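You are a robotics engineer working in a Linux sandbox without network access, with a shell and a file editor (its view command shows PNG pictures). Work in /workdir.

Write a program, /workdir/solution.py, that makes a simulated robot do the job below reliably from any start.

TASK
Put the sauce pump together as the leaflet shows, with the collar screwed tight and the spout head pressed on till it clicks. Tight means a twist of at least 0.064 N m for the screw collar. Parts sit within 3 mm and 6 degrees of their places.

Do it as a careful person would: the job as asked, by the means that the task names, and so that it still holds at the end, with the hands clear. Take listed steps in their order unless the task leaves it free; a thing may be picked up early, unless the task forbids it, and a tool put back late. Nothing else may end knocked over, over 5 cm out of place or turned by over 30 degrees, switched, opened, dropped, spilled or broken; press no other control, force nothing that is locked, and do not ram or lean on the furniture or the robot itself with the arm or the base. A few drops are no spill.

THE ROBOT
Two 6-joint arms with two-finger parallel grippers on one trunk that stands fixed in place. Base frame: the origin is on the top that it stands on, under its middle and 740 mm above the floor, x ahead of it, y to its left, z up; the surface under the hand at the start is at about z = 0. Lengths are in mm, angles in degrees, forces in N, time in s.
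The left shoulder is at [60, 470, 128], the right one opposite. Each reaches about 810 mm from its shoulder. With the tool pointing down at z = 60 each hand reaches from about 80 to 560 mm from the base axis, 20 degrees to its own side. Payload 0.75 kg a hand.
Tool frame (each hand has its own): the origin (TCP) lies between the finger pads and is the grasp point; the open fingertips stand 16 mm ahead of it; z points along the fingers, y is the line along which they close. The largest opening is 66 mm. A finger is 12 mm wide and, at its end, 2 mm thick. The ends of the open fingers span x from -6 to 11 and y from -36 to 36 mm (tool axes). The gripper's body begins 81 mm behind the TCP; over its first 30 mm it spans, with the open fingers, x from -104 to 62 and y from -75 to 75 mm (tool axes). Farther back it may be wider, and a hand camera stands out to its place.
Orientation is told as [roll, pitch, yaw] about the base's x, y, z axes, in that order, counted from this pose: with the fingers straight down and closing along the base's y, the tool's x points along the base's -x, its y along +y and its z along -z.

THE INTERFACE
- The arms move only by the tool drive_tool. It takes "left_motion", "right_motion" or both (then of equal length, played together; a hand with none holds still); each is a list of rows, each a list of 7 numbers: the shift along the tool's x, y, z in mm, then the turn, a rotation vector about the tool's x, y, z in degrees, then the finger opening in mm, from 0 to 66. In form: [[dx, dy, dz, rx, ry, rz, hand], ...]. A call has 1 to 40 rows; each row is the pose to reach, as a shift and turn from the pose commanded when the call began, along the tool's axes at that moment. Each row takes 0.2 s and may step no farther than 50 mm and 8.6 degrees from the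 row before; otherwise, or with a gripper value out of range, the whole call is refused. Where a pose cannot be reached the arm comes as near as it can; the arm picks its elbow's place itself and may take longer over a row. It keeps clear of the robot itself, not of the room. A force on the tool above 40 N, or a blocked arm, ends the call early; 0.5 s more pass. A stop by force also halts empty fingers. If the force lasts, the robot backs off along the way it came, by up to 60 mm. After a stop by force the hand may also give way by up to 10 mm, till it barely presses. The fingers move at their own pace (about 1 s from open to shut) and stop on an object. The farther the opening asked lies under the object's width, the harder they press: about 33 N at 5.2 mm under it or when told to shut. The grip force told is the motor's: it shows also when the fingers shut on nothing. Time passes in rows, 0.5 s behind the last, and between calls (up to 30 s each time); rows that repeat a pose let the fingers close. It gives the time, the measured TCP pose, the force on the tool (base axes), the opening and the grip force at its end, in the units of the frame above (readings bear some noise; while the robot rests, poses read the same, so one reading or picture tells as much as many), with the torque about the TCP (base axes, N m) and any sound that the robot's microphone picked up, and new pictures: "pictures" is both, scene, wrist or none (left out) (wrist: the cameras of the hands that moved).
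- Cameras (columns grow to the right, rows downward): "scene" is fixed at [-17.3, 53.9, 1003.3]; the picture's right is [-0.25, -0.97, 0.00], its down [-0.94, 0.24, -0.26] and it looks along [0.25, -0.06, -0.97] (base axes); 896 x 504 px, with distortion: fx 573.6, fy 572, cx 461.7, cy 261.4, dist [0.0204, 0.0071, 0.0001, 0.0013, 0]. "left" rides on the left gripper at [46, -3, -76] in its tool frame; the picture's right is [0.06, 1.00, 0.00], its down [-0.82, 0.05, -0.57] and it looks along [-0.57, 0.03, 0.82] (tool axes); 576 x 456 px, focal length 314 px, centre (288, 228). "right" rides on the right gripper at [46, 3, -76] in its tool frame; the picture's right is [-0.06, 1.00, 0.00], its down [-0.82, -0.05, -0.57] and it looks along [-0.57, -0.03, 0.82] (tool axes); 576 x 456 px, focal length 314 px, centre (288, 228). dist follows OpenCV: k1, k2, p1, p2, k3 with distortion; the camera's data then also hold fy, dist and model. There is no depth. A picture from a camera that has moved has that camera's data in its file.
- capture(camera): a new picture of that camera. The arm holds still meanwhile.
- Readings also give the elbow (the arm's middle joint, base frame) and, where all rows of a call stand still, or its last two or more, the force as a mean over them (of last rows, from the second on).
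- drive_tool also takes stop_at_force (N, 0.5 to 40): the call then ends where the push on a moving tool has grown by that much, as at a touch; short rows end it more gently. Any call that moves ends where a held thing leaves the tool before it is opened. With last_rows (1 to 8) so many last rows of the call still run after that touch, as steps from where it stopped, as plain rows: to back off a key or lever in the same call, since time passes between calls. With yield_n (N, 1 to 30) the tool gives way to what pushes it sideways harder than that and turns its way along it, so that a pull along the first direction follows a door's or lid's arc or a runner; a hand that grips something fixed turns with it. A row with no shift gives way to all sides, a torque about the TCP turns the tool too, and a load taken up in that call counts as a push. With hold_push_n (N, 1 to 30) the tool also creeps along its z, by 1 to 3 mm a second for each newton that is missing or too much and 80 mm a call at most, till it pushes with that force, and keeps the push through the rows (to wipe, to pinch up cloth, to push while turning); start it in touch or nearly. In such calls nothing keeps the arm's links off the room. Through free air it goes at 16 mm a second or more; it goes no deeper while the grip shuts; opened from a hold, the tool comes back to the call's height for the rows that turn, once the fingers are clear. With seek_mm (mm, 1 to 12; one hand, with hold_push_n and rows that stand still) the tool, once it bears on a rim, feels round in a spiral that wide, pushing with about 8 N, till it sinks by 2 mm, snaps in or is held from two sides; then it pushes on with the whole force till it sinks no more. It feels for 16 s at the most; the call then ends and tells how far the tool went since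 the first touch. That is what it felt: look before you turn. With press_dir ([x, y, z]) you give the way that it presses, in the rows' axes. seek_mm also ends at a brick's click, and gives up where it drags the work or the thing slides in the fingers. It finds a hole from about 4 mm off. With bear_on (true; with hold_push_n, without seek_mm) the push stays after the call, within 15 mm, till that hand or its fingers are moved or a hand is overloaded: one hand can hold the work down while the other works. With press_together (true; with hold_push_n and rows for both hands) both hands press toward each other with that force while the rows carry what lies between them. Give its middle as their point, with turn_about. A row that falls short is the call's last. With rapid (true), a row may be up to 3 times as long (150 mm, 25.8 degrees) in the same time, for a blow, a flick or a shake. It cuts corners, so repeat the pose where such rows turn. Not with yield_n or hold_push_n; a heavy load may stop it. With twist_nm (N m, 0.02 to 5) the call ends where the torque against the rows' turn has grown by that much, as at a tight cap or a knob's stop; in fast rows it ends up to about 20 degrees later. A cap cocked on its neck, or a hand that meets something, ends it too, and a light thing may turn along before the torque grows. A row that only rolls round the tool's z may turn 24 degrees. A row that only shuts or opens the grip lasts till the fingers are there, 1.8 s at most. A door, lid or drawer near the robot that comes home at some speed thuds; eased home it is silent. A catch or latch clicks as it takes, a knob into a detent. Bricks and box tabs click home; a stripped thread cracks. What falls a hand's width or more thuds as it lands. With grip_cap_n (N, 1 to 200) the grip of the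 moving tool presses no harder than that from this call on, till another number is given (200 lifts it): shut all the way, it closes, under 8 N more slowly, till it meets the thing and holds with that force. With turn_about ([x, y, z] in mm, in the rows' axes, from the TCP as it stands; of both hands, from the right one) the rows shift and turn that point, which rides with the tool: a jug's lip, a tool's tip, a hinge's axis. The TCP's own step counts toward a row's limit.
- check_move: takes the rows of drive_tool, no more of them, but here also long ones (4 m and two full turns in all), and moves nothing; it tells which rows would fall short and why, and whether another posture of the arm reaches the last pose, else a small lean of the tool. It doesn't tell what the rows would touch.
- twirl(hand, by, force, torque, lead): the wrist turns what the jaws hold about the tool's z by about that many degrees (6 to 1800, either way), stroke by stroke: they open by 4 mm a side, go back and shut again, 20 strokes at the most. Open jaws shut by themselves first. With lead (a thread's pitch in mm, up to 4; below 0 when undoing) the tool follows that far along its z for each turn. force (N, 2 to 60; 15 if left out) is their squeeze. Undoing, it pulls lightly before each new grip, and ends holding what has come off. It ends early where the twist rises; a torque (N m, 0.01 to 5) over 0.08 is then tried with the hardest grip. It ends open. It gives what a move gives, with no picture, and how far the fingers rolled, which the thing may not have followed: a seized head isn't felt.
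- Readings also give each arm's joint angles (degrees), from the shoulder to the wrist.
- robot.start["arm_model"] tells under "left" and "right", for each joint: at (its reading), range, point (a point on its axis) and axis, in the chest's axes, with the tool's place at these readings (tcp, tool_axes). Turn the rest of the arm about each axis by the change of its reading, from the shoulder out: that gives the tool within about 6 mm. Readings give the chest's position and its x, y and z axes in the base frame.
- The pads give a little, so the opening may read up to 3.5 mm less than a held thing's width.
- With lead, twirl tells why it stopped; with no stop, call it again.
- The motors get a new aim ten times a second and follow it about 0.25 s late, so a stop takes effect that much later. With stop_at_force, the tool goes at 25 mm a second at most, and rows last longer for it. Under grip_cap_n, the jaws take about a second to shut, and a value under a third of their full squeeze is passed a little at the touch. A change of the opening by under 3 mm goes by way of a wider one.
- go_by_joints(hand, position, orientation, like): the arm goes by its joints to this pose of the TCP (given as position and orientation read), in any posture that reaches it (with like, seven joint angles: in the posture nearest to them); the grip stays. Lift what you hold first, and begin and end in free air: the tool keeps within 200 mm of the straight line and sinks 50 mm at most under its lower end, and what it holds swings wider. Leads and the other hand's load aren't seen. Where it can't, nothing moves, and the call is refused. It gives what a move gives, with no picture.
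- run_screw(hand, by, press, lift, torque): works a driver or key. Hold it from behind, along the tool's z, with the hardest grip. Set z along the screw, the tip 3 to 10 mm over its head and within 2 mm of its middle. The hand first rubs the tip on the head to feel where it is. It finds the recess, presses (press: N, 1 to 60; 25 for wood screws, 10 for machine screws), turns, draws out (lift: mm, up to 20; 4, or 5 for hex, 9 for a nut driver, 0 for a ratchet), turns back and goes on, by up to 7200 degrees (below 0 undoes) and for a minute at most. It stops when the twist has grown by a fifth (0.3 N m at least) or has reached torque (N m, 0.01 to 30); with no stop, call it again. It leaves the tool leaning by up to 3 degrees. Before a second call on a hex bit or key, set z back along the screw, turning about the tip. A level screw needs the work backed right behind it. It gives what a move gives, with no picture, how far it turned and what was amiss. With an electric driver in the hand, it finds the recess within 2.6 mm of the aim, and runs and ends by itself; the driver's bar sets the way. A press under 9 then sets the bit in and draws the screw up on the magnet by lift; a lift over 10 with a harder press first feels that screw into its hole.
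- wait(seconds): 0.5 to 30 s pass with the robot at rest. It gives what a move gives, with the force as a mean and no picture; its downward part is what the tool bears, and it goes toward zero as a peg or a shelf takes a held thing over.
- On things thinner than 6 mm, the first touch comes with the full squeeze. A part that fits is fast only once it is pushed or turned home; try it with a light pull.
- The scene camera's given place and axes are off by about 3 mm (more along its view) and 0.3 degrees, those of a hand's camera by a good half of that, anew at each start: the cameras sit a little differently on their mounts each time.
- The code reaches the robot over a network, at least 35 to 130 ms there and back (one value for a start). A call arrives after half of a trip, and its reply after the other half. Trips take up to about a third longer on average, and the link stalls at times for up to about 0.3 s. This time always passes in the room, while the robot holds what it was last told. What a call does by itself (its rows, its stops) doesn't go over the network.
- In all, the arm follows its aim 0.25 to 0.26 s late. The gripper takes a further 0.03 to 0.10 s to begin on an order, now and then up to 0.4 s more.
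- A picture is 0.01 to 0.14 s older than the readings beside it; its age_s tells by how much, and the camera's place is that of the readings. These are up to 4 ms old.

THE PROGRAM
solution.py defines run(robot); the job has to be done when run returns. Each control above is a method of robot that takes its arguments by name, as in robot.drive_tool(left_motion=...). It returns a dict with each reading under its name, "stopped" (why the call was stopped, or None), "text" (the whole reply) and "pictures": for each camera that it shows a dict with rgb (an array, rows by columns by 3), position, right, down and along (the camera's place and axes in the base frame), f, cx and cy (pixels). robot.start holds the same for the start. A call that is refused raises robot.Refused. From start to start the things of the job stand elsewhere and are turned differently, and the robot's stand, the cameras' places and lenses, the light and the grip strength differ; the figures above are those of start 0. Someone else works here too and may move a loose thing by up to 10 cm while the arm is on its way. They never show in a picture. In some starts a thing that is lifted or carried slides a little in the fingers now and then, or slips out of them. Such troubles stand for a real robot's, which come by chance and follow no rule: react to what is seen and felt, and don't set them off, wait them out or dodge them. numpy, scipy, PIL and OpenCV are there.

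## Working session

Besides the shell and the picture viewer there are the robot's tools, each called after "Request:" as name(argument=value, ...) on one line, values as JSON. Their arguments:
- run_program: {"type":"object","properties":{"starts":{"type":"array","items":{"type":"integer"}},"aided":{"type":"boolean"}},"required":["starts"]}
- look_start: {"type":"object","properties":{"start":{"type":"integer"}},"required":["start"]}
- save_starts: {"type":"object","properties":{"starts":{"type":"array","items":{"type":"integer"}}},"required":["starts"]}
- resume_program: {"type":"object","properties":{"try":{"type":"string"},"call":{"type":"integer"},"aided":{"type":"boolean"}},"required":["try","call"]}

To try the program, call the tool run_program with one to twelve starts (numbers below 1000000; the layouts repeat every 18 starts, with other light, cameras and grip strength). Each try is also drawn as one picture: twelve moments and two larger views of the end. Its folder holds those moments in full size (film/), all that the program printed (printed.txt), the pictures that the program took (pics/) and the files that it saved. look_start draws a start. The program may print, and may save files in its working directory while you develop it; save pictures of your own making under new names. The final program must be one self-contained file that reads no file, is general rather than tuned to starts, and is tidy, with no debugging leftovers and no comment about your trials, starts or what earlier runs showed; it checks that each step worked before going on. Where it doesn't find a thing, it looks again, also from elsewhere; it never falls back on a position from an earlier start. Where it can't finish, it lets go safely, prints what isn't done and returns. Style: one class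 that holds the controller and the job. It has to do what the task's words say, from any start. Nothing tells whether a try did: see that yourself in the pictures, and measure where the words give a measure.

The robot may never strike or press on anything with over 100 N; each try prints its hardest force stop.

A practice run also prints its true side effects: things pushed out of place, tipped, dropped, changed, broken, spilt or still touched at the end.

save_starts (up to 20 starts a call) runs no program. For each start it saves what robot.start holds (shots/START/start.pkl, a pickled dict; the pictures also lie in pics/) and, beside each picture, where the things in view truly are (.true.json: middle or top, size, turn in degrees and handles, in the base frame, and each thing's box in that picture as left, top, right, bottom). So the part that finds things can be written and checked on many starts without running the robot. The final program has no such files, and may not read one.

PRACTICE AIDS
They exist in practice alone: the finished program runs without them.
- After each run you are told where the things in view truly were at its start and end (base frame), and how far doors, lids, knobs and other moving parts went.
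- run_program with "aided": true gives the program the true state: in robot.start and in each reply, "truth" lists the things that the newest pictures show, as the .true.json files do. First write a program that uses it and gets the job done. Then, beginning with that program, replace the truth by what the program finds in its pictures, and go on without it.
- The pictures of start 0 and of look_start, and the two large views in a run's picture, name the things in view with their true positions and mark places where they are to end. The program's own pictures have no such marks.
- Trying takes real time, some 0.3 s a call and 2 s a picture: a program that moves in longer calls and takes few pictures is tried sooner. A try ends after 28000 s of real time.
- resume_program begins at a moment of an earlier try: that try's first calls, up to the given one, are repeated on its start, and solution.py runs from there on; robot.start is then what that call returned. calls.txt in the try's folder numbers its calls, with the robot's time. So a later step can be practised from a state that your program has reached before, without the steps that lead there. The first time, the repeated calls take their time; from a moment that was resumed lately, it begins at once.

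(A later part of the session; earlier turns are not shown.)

```bash
cd /workdir; cat src/70_steps.py
```

```text
    # ------------------------------------------------------------ taking and setting down

    def measure(self, views, part, reach):
        """Measures a loose part in close pictures; it counts as lost if it isn't about where it was."""
        self.ground(part)
        before = part.pose
        if reach > 10 and part.name in SWIVELS and abs(before[2, 2]) > .99:
            search_from(turned(before, SWIVELS[part.name]), views, part, self.solids(), grid(0, 0, 0, *[(reach, 2)] * 2, 0))
            self.refine(views, [part], spread_of(part), grid(0, 0, (3, 1), (2, 1), (2, 1), 0))
        else:
            self.refine(views, [part], spread_of(part), grid(0, 0, 0, (reach, 1), (reach, 1), 0))
        if part.match < .27:
            part.pose, part.lost = before, True
            raise RuntimeError(f"the {part.name} wasn't where it had been")
        moved = step_between(before, part.pose)
        if length(moved[3:]) > 12 or length(moved[:3]) > 12:
            raise RuntimeError(f"the {part.name} had been moved")

    def sight(self, hand, part, reach):
        self.measure([self.look(hand)], part, reach)

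    def check_grip(self, part):
        if abs(self.gap(part.hand) + 1 - part.width) > 4:
            raise RuntimeError(f"the {part.name} wasn't held")

    def check_hold(self, part, view):
        """Notices whether the part has left the fingers, slid in them or swung between them."""
        self.check_grip(part)
        if part.name in DROPPED:
            return
        before, down, best = part.pose, -view.tools[part.hand][2, :3], Record(match=-1.0)
        for slides, swings in (((0,), (0,)), (range(-4, 13), (0,)), (range(13), range(-30, 31, 2))):
            poses = [frame(PINCH, rot(Y * swing)) @ frame(-PINCH) @ before for swing in swings]
            steps = [[0, 0, 0, *(slide * down + aside * X)] for slide in slides for aside in np.arange(-2, 2.5, .5)]
            search_from(poses, [view], part, self.solids(), np.array(steps))
            self.refine([view], [part], HELD)
            if part.match > best.match + .08:
                best = Record(match=part.match, pose=part.pose)
            if best.match > (.4 if len(slides) > 1 else .55):
                break
        part.match, part.pose = best.match, best.pose

    def face_flats(self, part, plan):
        """Turns the grasp onto two of the spring's flats, between which it can't swing; trial grips find them."""
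        waves, gaps = [], []
        for turn in (-12, 12, 0):
            self.move(plan.hand, part.pose @ upright(0 * Z, turn) @ plan.grasp, pace=8)
            self.grip(plan.hand, 0)
            phase = np.radians(SPRING_FLATS * heading(self.tool(plan.hand)[:3, 1]))
            waves.append([np.cos(phase), np.sin(phase), 1])
            gaps.append(self.gap(plan.hand))
            self.grip(plan.hand, plan.width + plan.spare)
        narrowest = heading(-np.linalg.pinv(waves) @ gaps) / SPRING_FLATS
        turn = wrap(narrowest - heading((part.pose @ plan.grasp)[:3, 1]), 360 / SPRING_FLATS)
        plan.grasp = upright(0 * Z, turn) @ plan.grasp
        self.move(plan.hand, part.pose @ plan.grasp, pace=8)

    def pinch(self, part, plan):
        """Closes the fingers on a part, after looks at it on the way there."""
        hand = self.fitter = plan.hand
        self.park(OTHER[hand])
        self.opening[hand] = min(OPEN, plan.width + plan.spare)
        self.failed_grasps.append(part.pose @ plan.grasp)
        self.go_over(hand, backed(part.pose @ plan.grasp, 45))
        self.sight(hand, part, 25)
        self.settle(hand, backed(part.pose @ plan.grasp, 22), 1.5)
        self.sight(hand, part, 6)
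        self.settle(hand, backed(part.pose @ plan.grasp, 22), .8)
        self.move(hand, part.pose @ plan.grasp, pace=8)
        if part.name == "spring" and tilt_of(part.pose) < 5:
            self.face_flats(part, plan)
        self.sight(hand, part, 2)
        self.grip(hand, 0)
        if abs(self.gap(hand) + 1 - plan.width) > 4:
            self.grip(hand, plan.width + plan.spare)
            part.lost = True
            raise RuntimeError(f"the fingers missed the {part.name}")
        part.stood = part.pose
        part.pose, part.hand, part.width = inverse(self.tool(hand)) @ part.pose, hand, plan.width
        pinch = carry(part.pose @ plan.grasp, PINCH)
        squared = rot(np.degrees(np.cross(part.pose[:3, 2], -Y * part.pose[1, 2])))
        if part.name == "lid":
            squared = rot(Z * -wrap(yaw_of(part.pose), 90)) @ squared
        part.pose = frame(pinch * [1, 0, 1], squared) @ frame(-pinch) @ part.pose

    def take(self, part, plan):
        self.pinch(part, plan)
        here = self.tool(plan.hand)
        self.move(plan.hand, shifted(here, 12 * Z), shifted(here, 30 * Z), pace=8)
        self.check_hold(part, self.look(plan.hand))
        self.failed_grasps.pop()

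    def holding_at(self, part, goal, height):
        return shifted(goal, Z * height) @ inverse(part.pose)

    def height_over(self, part, goal):
        return self.world_pose(part)[2, 3] - goal[2, 3]

    def ease_down(self, part, goal, height, end, rims=()):
        """Lowers a held part, steering as it goes, till it touches something; gives the height that it got to."""
        hand, forces, lowest = part.hand, [], end - 16 * (part.name not in DROPPED or not rims)
        while height > lowest:
            at_rim = any(-6 < height - rim < 8 for rim in rims)
            height = max(lowest, height - (1.1 if at_rim else 2.6))
            self.steer(hand, [self.reach(hand, self.holding_at(part, goal, height))] * 2)
            forces.append(self.reply[hand + "_ft_force"][2])
            if forces[-1] > np.clip(np.percentile(forces, 60), 2.5, 4.5) + (3 if at_rim else 4.5):
                break
        return self.height_over(part, goal)

    def release(self, part, spare=14.0):
        """Stops pressing, opens the fingers and draws them back."""
        hand, here = part.hand, self.tool(part.hand)
        self.goal[hand] = self.joints[hand]
        self.grip(hand, 0)
        part.pose, part.hand = self.world_pose(part), None
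        self.grip(hand, part.width + spare)
        self.move(hand, backed(here, 20), backed(here, 40), pace=8)

    def set_down(self, part, goal):
        hand = part.hand
        self.go_over(hand, self.holding_at(part, goal, 26))
        self.settle(hand, self.holding_at(part, goal, 16), 1.5)
        self.check_hold(part, self.look(hand))
        if self.ease_down(part, goal, 16, 0) > 10:
            raise RuntimeError(f"something was in the {part.name}'s way")
        self.release(part)
        part.pose = upright([*part.pose[:2, 3], goal[2, 3]], yaw_of(part.pose))
        self.sight(hand, part, 8)

    def seat(self, name, turn):
        """Where a part's foot belongs; the turn counts from the jar's."""
        fit = FITS[name]
        base = self.things[fit.base].pose
        mouth = carry(base, Z * (fit.seat + fit.rims[0]))
        if name == "collar":
            mouth = (mouth + self.things["barrel"].pose[:3, 3]) / 2
        yaw = yaw_of(base if name == "barrel" else self.things["jar"].pose)
        return upright([*mouth[:2], base[2, 3] + fit.seat], yaw + turn)

    def plan_fit(self, part):
        fit = FITS[part.name]
        goals = [(shifted(self.seat(part.name, turn), Z * fit.release), 0) for turn in fit.turns]
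        return self.plan(part, goals, fit.lean, fit.rims[0] - fit.release + 12)

    def sight_square(self, barrel):
        """Measures how the square under the barrel's flange is turned."""
        views = self.views_of(carry(barrel.pose, 75 * Z), (-50, 50), -25, 200)
        self.measure(views, barrel, 25)
        square, poses = body_of("square", barrel.pose), turned(barrel.pose, np.arange(-45, 45, 1.5))
        search_from(poses, views, square, (), grid(0, 0, 0, (.5, .5), (.5, .5), 0))
        barrel.pose = upright(barrel.pose[:3, 3], yaw_of(square.pose))

    def fetch(self, part):
        """Takes a part so that it can be fitted, after standing it in a better place if need be."""
        plan = self.plan_fit(part)
        if part.name != "lid" and (plan is None or plan.cost > 6):
            goals = []
            for spot, cost in self.free_spots(part):
                for yaws in ((0, 180), (60, 240), (120, 300)) if part.name == "head" else (ANY_TURN,):
                    onward = self.plan_fit(Record(name=part.name, pose=upright(spot, yaws[0])))
                    goals += [(upright(spot, yaw), cost + onward.cost) for yaw in yaws if onward]
            aside = self.plan(part, goals, 90, 0)
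            if aside and (plan is None or aside.cost + 3 < plan.cost):
                self.take(part, aside)
                self.set_down(part, aside.goal)
        if part.name == "barrel" and tilt_of(part.pose) < 5:
            self.sight_square(part)
        plan = self.plan_fit(part)
        if plan is None:
            part.lost = True
            raise RuntimeError(f"no way was found to take the {part.name}")
        self.take(part, plan)

    def put_aside(self, part):
        """Stands a held part on a free spot; the lid goes back to where it lay."""
        spots = self.free_spots(part) if part.name != "lid" else ()
        options = [(cost + self.strain(part.hand, pose) + 12 / max(.01, self.room([pose], part.width + 14)), goal)
                   for spot, cost in spots for goal in turned(frame(spot), ANY_TURN)
                   for pose in [self.holding_at(part, goal, 5)]]
        self.set_down(part, min(options, key=lambda option: option[0])[1] if options else part.stood)

    # ------------------------------------------------------------ fitting

    def sight_pump(self, views):
        """Measures what has been built so far; once the lid is on, the jar and the parts go where that is seen."""
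        cover = self.things[self.built[:2][-1]]
        before = cover.pose
        self.refine(views, [cover], (.3, .3, 2, 3, 3, 1), grid(0, 0, (4, 2), (8, 1), (8, 1), 0))
        if cover.seen < 20 or cover.match < .35:
            cover.pose, self.things["jar"].lost = before, cover.seen >= 20
        if self.things["jar"].lost:
            raise RuntimeError("the jar wasn't where it had been")
        for name in set(self.built) - {cover.name}:
            self.things[name].pose = cover.pose @ inverse(before) @ self.things[name].pose
        tops = [self.things[name] for name in ("barrel", "plunger") if name in self.built]
        for part in tops:
            part.pose = shifted(part.pose, Z * (self.seat(part.name, 0) - part.pose)[2, 3])
        if tops:
            self.refine(views, tops, (.4, .4, .1, 1.2, 1.2, .15))

    def easiest_turn(self, part):
        """The turn at which a held part is best fitted."""
        fit, costs = FITS[part.name], {}
        for turn in fit.turns:
            poses = [self.holding_at(part, self.seat(part.name, turn), up) for up in (fit.rims[0] + 12, fit.release)]
            costs[turn] = (3 * self.strain(part.hand, poses[0]) + self.strain(part.hand, poses[1])
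                           + 12 / max(.01, self.room(poses, part.width + 14, self.built)))
        if min(costs.values()) > 100 or tilt_of(part.pose @ frame(axes=DOWN)) > fit.lean + 12:
            raise RuntimeError(f"the {part.name} couldn't be fitted as it was held")
        return min(costs, key=costs.get)

    def look_past(self, part, views):
        """Adds a picture to the views, and measures the held part and what it goes on."""
        views.append(self.look(part.hand))
        self.check_hold(part, views[-1])
        self.sight_pump(views)

    def line_up(self, part, turn):
        """Holds the part over its place, after a look past it at what it goes on."""
        hand, entry, views = part.hand, FITS[part.name].rims[0], []
        for height, aside in ((48, 140) if part.name == "lid" else (22, -26), (14, 0)):
            pose = self.holding_at(part, self.seat(part.name, turn), entry + height)
            ways = [shifted(pose, unit(pose[:3, 0] * [1, 1, 0]) * aside * share) for share in (1, .7, .4, 0)]
            pose = next((one for one in ways if self.strain(hand, one) < np.inf), None)
            if pose is not None:
                if not views:
                    self.go_over(hand, pose)
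                self.settle(hand, pose, 1.5)
                self.look_past(part, views)

    def insert(self, part, turn):
        """Lowers a held part into its place; where it lands on a rim, it is lifted and tried a little aside."""
        hand, fit = part.hand, FITS[part.name]
        height, self.heard = fit.rims[0] + 7, ""
        for *hop, twist in HOPS:
            goal = shifted(self.seat(part.name, turn), rot(Z * yaw_of(self.tool(hand))) @ hop)
            goal = goal @ upright(0 * Z, twist * (part.name == "barrel"))
            if height > fit.rims[0]:
                self.settle(hand, self.holding_at(part, goal, height), .5)
            height = self.ease_down(part, goal, height, fit.release, fit.rims)
            if height < fit.release + 3.5:
                self.check_grip(part)
                return goal
            self.move(hand, self.holding_at(part, goal, height + 9), pace=5)
            self.look_past(part, [])
            height = max(self.height_over(part, goal), min(fit.rims, key=lambda rim: abs(rim - height)) + 7)
        raise RuntimeError(f"the {part.name} didn't go into its place")

    def press_home(self, head, goal):
        """Presses the head straight down, harder step by step, till it is heard to snap on."""
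        hand = head.hand
        for force in range(4, 33, 4):
            if "snap" in self.heard or self.reply[hand + "_ft_force"][2] > 30:
                return
            height = self.height_over(head, goal)
            self.goal[hand], joints = (self.reach(hand, self.holding_at(head, goal, height + up)) for up in (2, 0))
            pose, lines, points = chain(hand, joints)
            push = -force * GIVE * joint_twists(lines, points, pose[:3, 3])[5]
            self.drive(hand, self.leading(hand, [joints] * 3) + push)

    def put_in(self, part):
        """Brings a part to its place and lets it go there; one that is still in the hand is first taken anew."""
        if part.hand:
            self.put_aside(part)
        self.fetch(part)
        turn = self.easiest_turn(part)
        self.line_up(part, turn)
        goal = self.insert(part, turn)
        if part.name == "head":
            self.press_home(part, goal)
        self.release(part, 10 if part.name in DROPPED else 14)

    def roll(self, hand, pose, angle):
        """Rolls the wrist's last joint to an angle, clockwise from above, with the rest of the arm as for the pose."""
        end = np.r_[self.reach(hand, pose)[:5], -SIDE[hand] * angle]
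        path = np.linspace(self.goal[hand], end, int(abs(end - self.goal[hand])[5] / 7) + 2)
        self.steer(hand, [*path[1:], end, end])

    def stroke(self, hand, collar, axes, way, squeeze):
        """Grips the collar lightly and turns it by a wrist's reach; tells whether the twist rose on the way."""
        lowest = self.seat("collar", 0)[2, 3]
        self.grip(hand, OPEN)
        self.roll(hand, frame(collar.pose[:3, 3] + TURNING_HEIGHT * Z, axes), -150 * way)
        self.grip(hand, 0, squeeze)
        for angle in range(-130, 151, 20):
            collar.pose[2, 3] = np.clip(collar.pose[2, 3] - way * THREAD_PITCH * 20 / 360, lowest, lowest + 7)
            self.roll(hand, frame(collar.pose[:3, 3] + TURNING_HEIGHT * Z, axes), angle * way)
            if way > 0 and self.reply[hand + "_moment"][2] > TIGHT_TWIST:
                return True
        return False

    def screw_on(self, collar, cocked=False):
        """Screws the collar down till the wrist feels the twist rise; a cocked one is undone first."""
        hand, self.tight = self.fitter, False
        axes = pointing(heading(collar.pose[:3, 3] - SHOULDER[hand]))
        above = frame(collar.pose[:3, 3] + 55 * Z, axes)
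        self.grip(hand, OPEN)
        if length(self.tool(hand)[:3, 3] - above[:3, 3]) > 20:
            self.go_over(hand, above)
        self.settle(hand, above, 1.5)
        self.sight(hand, collar, 4)
        self.settle(hand, frame(collar.pose[:3, 3] + 42 * Z, axes), .6)
        self.move(hand, frame(collar.pose[:3, 3] + TURNING_HEIGHT * Z, axes), pace=8)
        for _ in range(2 * cocked):
            self.stroke(hand, collar, axes, -1, 20)
        self.tight = any(self.stroke(hand, collar, axes, 1, squeeze) for squeeze in (8, 8, 8, 12, 16))
        self.grip(hand, OPEN)
        self.move(hand, shifted(self.tool(hand), 25 * Z), shifted(self.tool(hand), 62 * Z), pace=12)
        if not self.tight:
            raise RuntimeError("the collar didn't get tight")

    def press_again(self, head):
        """Takes hold of the head where it sits on the stem, turns it toward the label and presses it home."""
        plan = self.plan_fit(head)
        if plan is None:
            raise RuntimeError("no way was found to take the head")
        self.pinch(head, plan)
        goal = self.seat("head", FITS["head"].turns[0])
        self.move(plan.hand, self.holding_at(head, goal, self.height_over(head, goal)), pace=8)
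        self.press_home(head, goal)
        self.release(head)
```

```bash
cd /workdir; cat src/60_find.py src/80_work.py src/90_run.py
```

```text
    # ------------------------------------------------------------ looking about

    def view_from(self, hand, point, turn, pitch, distance):
        """A list of one picture of a point, from about this turn off the arm's own direction; empty if none can be had."""
        options, top, yaw = [], self.ceiling(point, point) + 12, heading(point - SHOULDER[hand]) + turn
        for more_turn in range(-180, 180, 20):
            for lean in (0, -15, 15, -30, -45):
                poses = (looking_at(point, yaw + more_turn, pitch + lean, distance + more) for more in range(0, 160, 30))
                pose = next((pose for pose in poses if hand_bottom(pose) > top), None)
                if pose is not None:
                    options.append((abs(more_turn) / 30 + abs(lean) / 12 + self.strain(hand, pose) / 2, pose))
        for cost, pose in sorted(options, key=lambda option: option[0]):
            if cost < np.inf and self.room([pose], OPEN) > 20 and self.joints_to(hand, pose) is not None:
                return [self.view_at(hand, pose)]
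        return []

    def view_at(self, hand, pose):
        self.park(OTHER[hand])
        self.opening[hand] = OPEN
        self.go_over(hand, pose)
        return self.look(hand)

    def views_of(self, point, turns, pitch, distance, hand=None):
        """Pictures of a point from several sides, by the nearest empty hand."""
        hand = hand or min(SIDE, key=lambda one: length(point - SHOULDER[one]) + 1000 * bool(self.held(one)))
        return [view for turn in turns for view in self.view_from(hand, point, turn, pitch, distance)]

    def survey(self, more_turn=0):
        """Pictures of the whole table, from both hands and, with the arms out of its way, the scene camera."""
        views = []
        for hand, side in SIDE.items():
            for x, y, turn, pitch in SURVEY if not self.held(hand) else ():
                views += self.view_from(hand, np.array([x, side * y, 30.0]), side * (turn + more_turn), pitch, 270)
            self.park(hand)
        return [self.look("scene")] + views

    # ------------------------------------------------------------ finding things

    def refine(self, views, bodies, spread, steps=None):
        """Fits bodies to these pictures, after a search over steps for the first of them."""
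        if steps is not None:
            search(views, bodies[0], self.solids(), steps)
        for body in bodies:
            body.guess, body.spread = body.pose, np.array(spread, float)
        adjust(views, bodies, self.solids(), self.errors, (3, 2, 1.5, 1, 1))

    def ground(self, part):
        """Takes a part that seems to lean, float or sink a little as resting squarely on what is under it."""
        if tilt_of(part.pose) < 2:
            part.pose = upright(part.pose[:3, 3], yaw_of(part.pose))
        above = extremes(part.shape, part.pose)[0] - self.floor_at(middle_of(part), part)
        if above < 3.5:
            part.pose = shifted(part.pose, -above * Z)

    def taken(self, name, place):
        """Whether something that is already known stands where this thing would be."""
        for other in (*self.things.values(), *self.fixtures.values()):
            if other.name != name and not other.lost and not other.hand:
                local = carry(inverse(other.pose), place + 6 * Z)
                if other.shape is TRAY:
                    if SHAPES[name] is TRAY and length(local) < 150:
                        return True
                elif (name, other.name) != ("lid tray", "lid") and clearance(other.shape, local) < 4:
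                    return True
        return False

    def scan(self, views, name, area, fallen=False):
        """The likeliest poses of a thing within an area of the table, best first."""
        (first, every), probe, hits = rests(name, fallen), body_of(name, frame()), []
        step = 2.5 if name in SMALL else 4
        steps = grid(0, 0, 0, (12 * step, step), (12 * step, step), 0)
        (west, south), (east, north) = area + [[12 * step], [12 * step]]
        for centre in np.mgrid[west:east:25 * step, south:north:25 * step, :1].reshape(3, -1).T:
            steps[:, 5] = self.floor_at(steps[:, 3:] + centre) if name in SMALL else 0
            for pose in first:
                probe.pose = shifted(pose, centre)
                hits.append((search(views, probe, (), steps, 2), probe.pose[:3, 3] - pose[:3, 3]))
        places, found = [], []
        for hit, place in sorted(hits, key=lambda hit: -hit[0]):
            if len(places) == 10 or places and hit < .3 * found[0][0] - 1:
                break
            if all(length(place - other) > 12 for other in places) and not self.taken(name, place):
                places.append(place)
                body, poses = body_of(name, frame()), [shifted(pose, place) for pose in every]
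                found.append((search_from(poses, views, body, self.solids(), grid(0, 0, 0, (6, 1), (6, 1), 0)), body))
        found = [body for _, body in sorted(found, key=lambda hit: -hit[0])[:4]]
        for body in found:
            self.refine(views, [body], spread_of(body, 3))
            body.match *= min(1.0, .3 + np.divide(*colours_seen(views, body, self.solids())).min())
        return sorted(found, key=lambda body: -body.match * body.seen / (body.seen + 30))

    def find(self, name, views, area=TABLE, fallen=False):
        """Looks for a thing in these pictures, and takes closer ones where it is in doubt; tells if it was found."""
        for body in self.scan(views, name, area, fallen)[:3]:
            if .25 < body.match and (body.match < SURE_MATCH or body.seen < 120 or name in SMALL and tilt_of(body.pose) > 9):
                closer = self.views_of(middle_of(body), (-50, 50), 5, 190 if name in SMALL else 280)
                body = next(iter(closer and self.scan(closer, name, around(middle_of(body), 25), fallen)), body)
            if body.match > LEAST_MATCH:
                self.things[name] = body
                self.ground(body)
                return True
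        return False

    def find_again(self, name):
        """Looks for a thing about where it was last known, then all over the table."""
        if name in self.things:
            place = middle_of(self.things[name]) * [1, 1, 0]
            views = self.views_of(place + 30 * Z, (-70, 0, 70), 15, 290)
            if any(self.find(name, views, around(place, 150), fallen) for fallen in (False, True)):
                return
        views = self.survey(self.setbacks % 3 * 25 - 25)
        if not any(self.find(name, views, TABLE, fallen) for fallen in (False, True)):
            raise RuntimeError(f"the {name} wasn't found")

    def calibrate(self, views):
        """Works out the errors of both arms and all cameras from the large things' outlines."""
        large, hiding = [self.things[name] for name in LARGE if name in self.things], self.solids()
        self.errors.update({hand: 0 * ERROR_SPREAD for hand in SIDE})
        for view in views:
            set_camera(view, self.errors)
        for hand in SIDE:
            self.errors[hand] = rough_errors([view for view in views if view.name == hand], large, hiding)
        for view in views:
            set_camera(view, self.errors)
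        for body in large:
            body.pose = upright([*body.pose[:2, 3], rests(body.name, False)[0][0][2, 3]], yaw_of(body.pose))
            body.guess, body.spread = body.pose, np.array(spread_of(body, .3))
        adjust(views, large, hiding, self.errors, (6, 5, 4, 3, 2, 1.5, 1, 1), True)

    def find_large(self, views, least):
        """Looks in these pictures for the large things that aren't known yet; tells whether any turned up."""
        known = len(self.things)
        for name in LARGE:
            if name not in self.things and (name != "lid tray" or "lid" in self.things):
                area = around(self.things["lid"].pose[:3, 3], 90) if name == "lid tray" else TABLE
                self.things.update({name: body for body in self.scan(views, name, area)[:1] if body.match > least})
        return len(self.things) > known

    def face_label(self, views):
        """Turns the jar's frame so that its label faces along -y."""
        jar = self.things["jar"]
        for more_turns in ((-80, 0, 80), (-130, 130), ()):
            sides = [body_of("label", jar.pose @ upright(0 * Z, turn)) for turn in (0, 180)]
            reds = [colours_seen(views, side, self.solids())[0, 0] for side in sides]
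            if max(reds) > 25 + 4 * min(reds):
                jar.pose = sides[np.argmax(reds)].pose
                return
            views = views + self.views_of(middle_of(jar), more_turns, -15, 280)
        raise RuntimeError("the jar's label wasn't found")

    def get_to_know_table(self):
        """Finds the large things, calibrates the arms against them, and finds the leaflet and the small parts."""
        self.things = {}
        views = self.survey(self.setbacks % 3 * 25)
        for view in views[self.setbacks % 2:]:
            self.find_large([view], .28 if view.name == "scene" else .5)
        for _ in range(2 * bool(self.things)):
            self.calibrate(views)
            self.things = {name: body for name, body in self.things.items() if body.match > SURE_MATCH}
            if not self.find_large(views, LEAST_MATCH):
                break
        if "jar" not in self.things or "lid" not in self.things:
            raise RuntimeError("the jar or the lid wasn't found")
        for body in self.scan(views, "leaflet", BEHIND_TABLE)[:1]:
            self.fixtures.update({"leaflet": body} if body.match > SURE_MATCH else {})
        missing = [name for name in SMALL if not self.find(name, views)]
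        self.face_label(views)
        for name in missing:
            if name not in self.things:
                self.find_again(name)

    def find_pump_again(self):
        """Finds the jar, or the lid on it, after it was moved; what is in it has gone along."""
        jar, top = self.things["jar"], self.things[self.built[min(1, len(self.built) - 1)]]
        before = top.pose
        for name in self.built:
            self.things[name].lost = True
        views = self.views_of(middle_of(jar), (-70, 0, 70), 5, 320)
        best, poses = body_of(top.name, before), [before @ upright(0 * Z, turn) for turn in range(-84, 90, 6)]
        search_from(poses, views, best, (), grid(0, 0, (2, 2), (120, 3), (120, 3), 0), 2)
        self.refine(views, [best], spread_of(best))
        if best.match < LEAST_MATCH:
            raise RuntimeError("the jar wasn't found")
        for name in self.built:
            self.things[name].pose, self.things[name].lost = best.pose @ inverse(before) @ self.things[name].pose, False

    # ------------------------------------------------------------ checking

    def peek(self, hand):
        """A picture straight down the barrel."""
        eye = carry(self.things["barrel"].pose, 227 * Z)
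        poses = [frame(eye, pointing(yaw, pitch)) @ frame(-MOUNT[hand][:3, 3])
                 for yaw in range(0, 360, 20) for pitch in (5, 15)]
        pose = sorted(poses, key=lambda pose: self.strain(hand, pose))[self.setbacks % 3 * 2]
        self.view_at(hand, pose)
        self.settle(hand, pose, 1.5)
        view = self.look(hand)
        self.sight_pump([view])
        return view

    def find_in_mouth(self, part, views):
        """Looks for the spring standing or leaning in the barrel's mouth."""
        poses = [frame(carry(self.things["barrel"].pose, 104 * Z), rot(Z * turn) @ rot(Y * tilt)) @ frame(-8 * Z)
                 for tilt in (2, 14, 28) for turn in range(0, 360, 30)]
        search_from(poses, views, part, self.solids(), grid(0, 0, 0, (6, 1), (6, 1), (9, 1.5)))
        self.refine(views, [part], (6, 6, 1, 3, 3, 3))
        part.lost = part.match < LEAST_MATCH

    def is_seated(self, part):
        """Looks whether a part is in its place.  If it isn't, it is known where it sits instead, or lost."""
        name, fit, hand = part.name, FITS[part.name], self.fitter
        if name in DROPPED:
            part.lost = True
            if shows_inside(self.peek(hand), self.things["barrel"].pose, name):
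                part.pose, part.lost = self.seat(name, 0), False
                return True
            if name == "spring":
                self.find_in_mouth(part, self.views_of(carry(self.seat(name, 0), 85 * Z), (-45, 45), -10, 190, hand))
            return False
        top = carry(self.seat(name, 0), Z * extremes(part.shape, frame())[1])
        views = self.views_of(top, (-45, 45), -10, 190, hand)
        if name != "lid":
            self.sight_pump(views)
        seat = min((self.seat(name, turn) for turn in fit.turns),
                   key=lambda pose: abs(wrap(yaw_of(pose) - yaw_of(part.pose))))
        poses, part.lost = turned(shifted(seat, Z * (fit.rims[0] // 2)), SWIVELS.get(name, (0,))), False
        search_from(poses, views, part, self.solids(), grid(0, 0, 0, (3, 1.5), (3, 1.5), (fit.rims[0] / 2 + 6, 1)))
        self.refine(views, [part], (3, 3, 5, 3, 3, 3))
        if part.match < LEAST_MATCH:
            part.pose, part.lost = seat, True
            return False
        off = step_between(seat, part.pose)
        if abs(off[5]) > 2.5 or tilt_of(part.pose) > 4 or name != "lid" and max(length(off[3:5]), abs(off[2]) - 1) > 3:
            return False
        part.pose = shifted(part.pose, -off[5] * Z)
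        return True

    def on_pump(self, part):
        """Whether a part was last let go or seen over its place."""
        return not part.hand and length((part.pose - self.seat(part.name, 0))[:2, 3]) < 14

    # ------------------------------------------------------------ the job

    def fit(self, name):
        """Gets one part into its place from wherever it is now."""
        if self.things["jar"].lost:
            self.find_pump_again()
        seated = self.on_pump(self.things[name]) and self.is_seated(self.things[name])
        if self.things[name].lost:
            self.find_again(name)
        part = self.things[name]
        if name == "collar" and self.on_pump(part) and self.height_over(part, self.seat(name, 0)) < 12:
            self.screw_on(part, cocked=self.tight and not seated)
        elif name == "head" and self.on_pump(part) and self.height_over(part, self.seat(name, 0)) < 8:
            self.press_again(part)
        elif not seated:
            self.put_in(part)
            if name == "collar":
                self.screw_on(part)
        if not self.is_seated(part):
            raise RuntimeError(f"the {name} didn't sit in its place")
        self.built.append(name)

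    def get_clear(self):
        """After a setback: finds out whether a part is still held, and lifts the hands off whatever they touch."""
        for hand in SIDE:
            part = self.held(hand)
            if part:
                self.grip(hand, 0)
                if self.gap(hand) < 3:
                    part.pose, part.hand, part.lost = self.world_pose(part), None, True
                    self.grip(hand, part.width + 8)
                else:
                    part.width = self.gap(hand) + 1
            elif not self.opening[hand]:
                self.grip(hand, self.gap(hand) + 14)
            here = self.tool(hand)
            if length(here[:3, 3] - PARK[hand][:3, 3]) > 50:
                self.move(hand, *self.climb(hand, here, here[2, 3] + 30)[1:2], pace=10)
                self.reset_aim(hand)

    def keep_trying(self, step, *arguments):
        """Begins a step anew after each setback, a few times at most; tells whether it got done."""
        for attempt in range(ATTEMPTS):
            try:
                if attempt:
                    self.get_clear()
                step(*arguments)
                return True
            except (RuntimeError, self.robot.Refused) as setback:
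                self.setbacks += 1
                print(f"Setback: {setback}.")
        return False

    def let_go(self):
        for hand in SIDE:
            if self.held(hand):
                self.put_aside(self.held(hand))
            self.park(hand)

    def work(self):
        done = self.keep_trying(self.get_to_know_table) and all(self.keep_trying(self.fit, name) for name in FITS)
        self.keep_trying(self.let_go)
        if done:
            print("The pump is put together.")
        else:
            print("Not fitted:", ", ".join(name for name in FITS if name not in self.built))


def run(robot):
    PumpJob(robot).work()
```

```bash
cd /workdir; cat src/30_shapes.py
```

```text
# ---------------------------------------------------------------- shapes
# An edge is a row of eleven numbers: a point, the edge's direction, the change of colour that is expected
# from its left to its right (zero for any change), its weight and a zero.  Outlines run counter-clockwise.
# A row that ends in a colour instead marks a point that shows that colour.

ANY, FROM_BRIGHT = np.zeros(3), np.full(3, -0.58)
FROM_DARK, FROM_GREEN, FROM_RED = -FROM_BRIGHT, np.array([1.4, -1.4, 0]), np.array([-.7, 1.1, .3])
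RED, GREEN, GREY, PLAIN = 8, 9, 10, 11


def edges(points, directions, tone=ANY, weight=1.0):
    rows = np.zeros((len(points), 11))
    rows[:, :3], rows[:, 3:6], rows[:, 6:9], rows[:, 9] = points, directions, tone, weight
    return rows


def line(start, end, tone=ANY, weight=1.0, step=2.5):
    span = np.subtract(end, start)
    count = max(2, round(length(span) / step))
    return edges(start + np.outer(np.arange(count) + .5, span / count), unit(span), tone, weight)


def ring(radius, z, tone=ANY, weight=1.0):
    angles = np.linspace(0, 2 * np.pi, int(14 + 1.8 * radius), endpoint=False)
    outward = np.c_[np.cos(angles), np.sin(angles), 0 * angles]
    return edges(radius * outward + z * Z, np.cross(Z, outward), tone, weight)


def oblong(long, wide, z, corner=0.0, tone=ANY, weight=1.0, step=2.5):
    """The straight stretches of a level rectangle whose corners are rounded or cut."""
    sides = []
    for turn, (out, along) in zip((0, 90, 180, 270), ((long, wide), (wide, long)) * 2):
        ends = np.array([[out / 2, corner - along / 2, z], [out / 2, along / 2 - corner, z]]) @ rot(Z * turn).T
        sides.append(line(*ends, tone, weight, step))
    return np.vstack(sides)


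def posts(side, low, high, tone=ANY, weight=1.0):
    return np.vstack([line([x, y, low], [x, y, high], tone, weight)
                      for x in (-side / 2, side / 2) for y in (-side / 2, side / 2)])


def tinted(colour, weight, *lines):
    rows = np.vstack(lines)
    rows[:, 9:] = weight, colour
    return rows


def rod(radius, start, end, tone=ANY, weight=1.0):
    """A solid cylinder; a number for an end is a height on the z axis."""
    start, end = (Z * end if np.isscalar(end) else np.array(end, float) for end in (start, end))
    return Record(radius=radius, start=start, span=length(end - start), axis=unit(end - start), tone=tone,
                  weight=weight)


def block(long, wide, low, high):
    return np.array([[-long / 2, -wide / 2, low], [long / 2, wide / 2, high]])


def shape(*lines, rods=(), blocks=(), ball=0.0):
    return Record(edges=np.vstack([np.empty((0, 11)), *lines]), rods=rods, blocks=blocks, ball=ball)


def outline(form, eye):
    """The edges of a shape, the limbs of its round parts and the horizon that a ball mirrors, as seen from eye."""
    rows = [form.edges]
    for part in form.rods:
        toward = eye - part.start
        toward = toward - part.axis * (toward @ part.axis)
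        if part.weight and length(toward) > 1.3 * part.radius:
            cosine, toward = part.radius / length(toward), unit(toward)
            for side in (1, -1):
                out = toward * cosine + side * np.cross(part.axis, toward) * np.sqrt(1 - cosine ** 2)
                ends = part.start + part.radius * out + np.outer([.5, part.span - .5], part.axis)
                rows.append(line(*ends[::side], part.tone, part.weight))
    if form.ball:
        toward = eye - form.ball * Z
        sine = form.ball / length(toward)
        first = unit(np.cross(toward, [.1, .2, 1.0]))
        axes = np.array([first, np.cross(unit(toward), first), unit(toward)])
        limb = ring(form.ball * np.sqrt(1 - sine ** 2), form.ball * sine)
        rows.append(edges(limb[:, :3] @ axes + form.ball * Z, limb[:, 3:6] @ axes, weight=.7))
        level = ring(1.0, 0.0)
        rows.append(edges(form.ball * (unit(unit(toward) + level[:, :3]) + Z), level[:, 3:6]))
    return np.vstack(rows)


def hidden(form, points, eye, slack=0.25):
    """Which of the points the shape's solid parts hide from eye."""
    ray, result = eye - points + 1e-9, np.zeros(len(points), bool)
    for low, high in form.blocks:
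        first, second = (low + slack - points) / ray, (high - slack - points) / ray
        result |= np.minimum(first, second).max(1).clip(0) < np.maximum(first, second).min(1).clip(None, 1)
    for part in form.rods:
        height, climb = (points - part.start) @ part.axis, ray @ part.axis + 1e-9
        first, second = (slack - height) / climb, (part.span - slack - height) / climb
        enter, leave = np.minimum(first, second).clip(0), np.maximum(first, second).clip(None, 1)
        aside, drift = points - part.start - np.outer(height, part.axis), ray - np.outer(climb, part.axis)
        nearest = np.clip(-(aside * drift).sum(1) / ((drift * drift).sum(1) + 1e-9), enter, leave)
        result |= (enter < leave) & (length(aside + drift * nearest[:, None]) < part.radius - slack)
    return result


def clearance(form, points):
    """How far each of the points lies from the shape's solid parts."""
    gaps = [length(np.maximum(low - points, points - high).clip(0)) for low, high in form.blocks]
    for part in form.rods:
        height = (points - part.start) @ part.axis
        aside = length(points - part.start - height[..., None] * part.axis) - part.radius
        gaps.append(np.hypot(aside.clip(0), np.maximum(-height, height - part.span).clip(0)))
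    if form.ball:
        gaps.append(length(points - form.ball * Z) - form.ball)
    return np.min(gaps, 0)


def walls(long, wide, height, thick):
    return ([block(thick, wide, 0, height) + X * side * (long - thick) / 2 for side in (1, -1)]
            + [block(long, thick, 0, height) + Y * side * (wide - thick) / 2 for side in (1, -1)])


TRAY = shape(oblong(170.3, 260.4, 9.5, 15, FROM_GREEN, step=6), oblong(170.3, 260.4, 0, 15, FROM_GREEN, .3, 6),
             tinted(GREEN, 2, oblong(150, 240, 5, step=25), oblong(70, 160, 5, step=25)),
             blocks=walls(170, 260, 9.5, 5),
             rods=[rod(11, [44 * side, 73 * side, 0], [44 * side, 73 * side, 14], weight=0) for side in (1, -1)])
SHAPES = {
    "lid tray": TRAY,
    "parts tray": TRAY,
    "leaflet": shape(oblong(297, 420, 2, step=8), tinted(GREY, 1, oblong(285, 408, 2, step=16)),
                     blocks=[block(297, 420, 0, 2)]),
    "stand": shape(blocks=[np.array([[-300, -32, 0], [32, 32, 600]])],
                   rods=[rod(50, 0, 70)] + [rod(radius, place * [1, 1, 0], place * [1, 1, 0] + height * Z)
                                            for place in SHOULDER.values() for radius, height in ((102, 22), (58, 175))]),
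    "jar": shape(oblong(189.4, 109.2, 85.3, 14, FROM_BRIGHT, step=5), oblong(186.2, 106, 85.3, 12, FROM_DARK, step=5),
                 tinted(GREY, 1, oblong(150, 70, 85, step=15)), blocks=[block(188, 108, 0, 84)]),
    "label": shape(tinted(RED, 1, *(line([x, -55, 34], [x, -55, 57]) for x in range(-42, 43, 7)))),
    "lid": shape(oblong(196.8, 116.6, 11.8, 2, step=6), oblong(49.7, 49.7, 29.6, 1),
                 oblong(37.6, 37.6, 29.6, 1, weight=.4), oblong(49.7, 49.7, 11.8, 1, FROM_DARK),
                 posts(49.7, 11.8, 29.6), tinted(GREY, 2, oblong(175, 95, 12, step=15)),
                 blocks=[block(180, 100, 0, 9.8), block(196, 116, 9.8, 11.8), block(49.7, 49.7, 11.8, 29.6)]),
    "barrel": shape(ring(14.45, 102.3, FROM_DARK), ring(24.05, 86.4), ring(24, 83.6, weight=.5),
                    ring(15.8, 0, weight=.5),
                    rods=[rod(16, 0, 83.6), rod(24, 83.6, 86.4), rod(15.7, 86.4, 102.3, weight=.4)]),
    "square": shape(oblong(35, 35, 68.5, 2.3, step=1.5),
                    *(line([x, y, 68.5], [x, y, 83], step=1.5) for one in (-17.5, 17.5) for other in (-15.2, 15.2)
                      for x, y in ((one, other), (other, one))),
                    rods=[rod(24, 83.6, 86.4, weight=0), rod(16, 0, 68.5, weight=0)],
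                    blocks=[block(35, 30.4, 68.5, 84), block(30.4, 35, 68.5, 84)]),
    "ball": shape(tinted(GREY, .8, ring(1.5, 13)), tinted(PLAIN, .3, ring(15, 6)), ball=8.0),
    "spring": shape(ring(12.3, 34.5), ring(9.85, 34.5, FROM_DARK), *(ring(12.3, z, weight=.4) for z in (1, 12, 23)),
                    tinted(GREY, .5, ring(5, 34.5)), rods=[rod(12.3, 0, 34.5, weight=.3)]),
    "plunger": shape(ring(12.85, 13.8), ring(12.35, 0, weight=.5), ring(4.8, 86.4),
                     tinted(GREY, 1, line(4 * Z, 82 * Z)),
                     rods=[rod(12.7, 0, 13.8), rod(5.95, 13.8, 84.5)]),
    "collar": shape(ring(21.3, 16.5, FROM_DARK), ring(21.3, 1, FROM_DARK), ring(7.5, 16.5),
                    tinted(GREY, 1, ring(14, 9)),
                    rods=[rod(21.3, 1, 16.5, FROM_DARK)]),
    "head": shape(ring(14.1, 34, weight=.3), ring(17, 30.3, FROM_RED), ring(16.85, 18.3, FROM_RED),
                  ring(12.65, .5, FROM_RED),
                  tinted(RED, 2, ring(11, 24), ring(7, 9), line([17, 0, 23.5], [60, 0, 23.5])),
                  rods=[rod(16.85, 18.3, 30.3, FROM_RED), rod(12.65, .5, 18.3, FROM_RED), rod(14, 29, 33, weight=0),
                        rod(3.9, [17, 0, 23.5], [60.5, 0, 23.5], FROM_RED),
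                        rod(3.9, [62.7, 0, 21.5], [68, 0, 11], FROM_RED)]),
}
```

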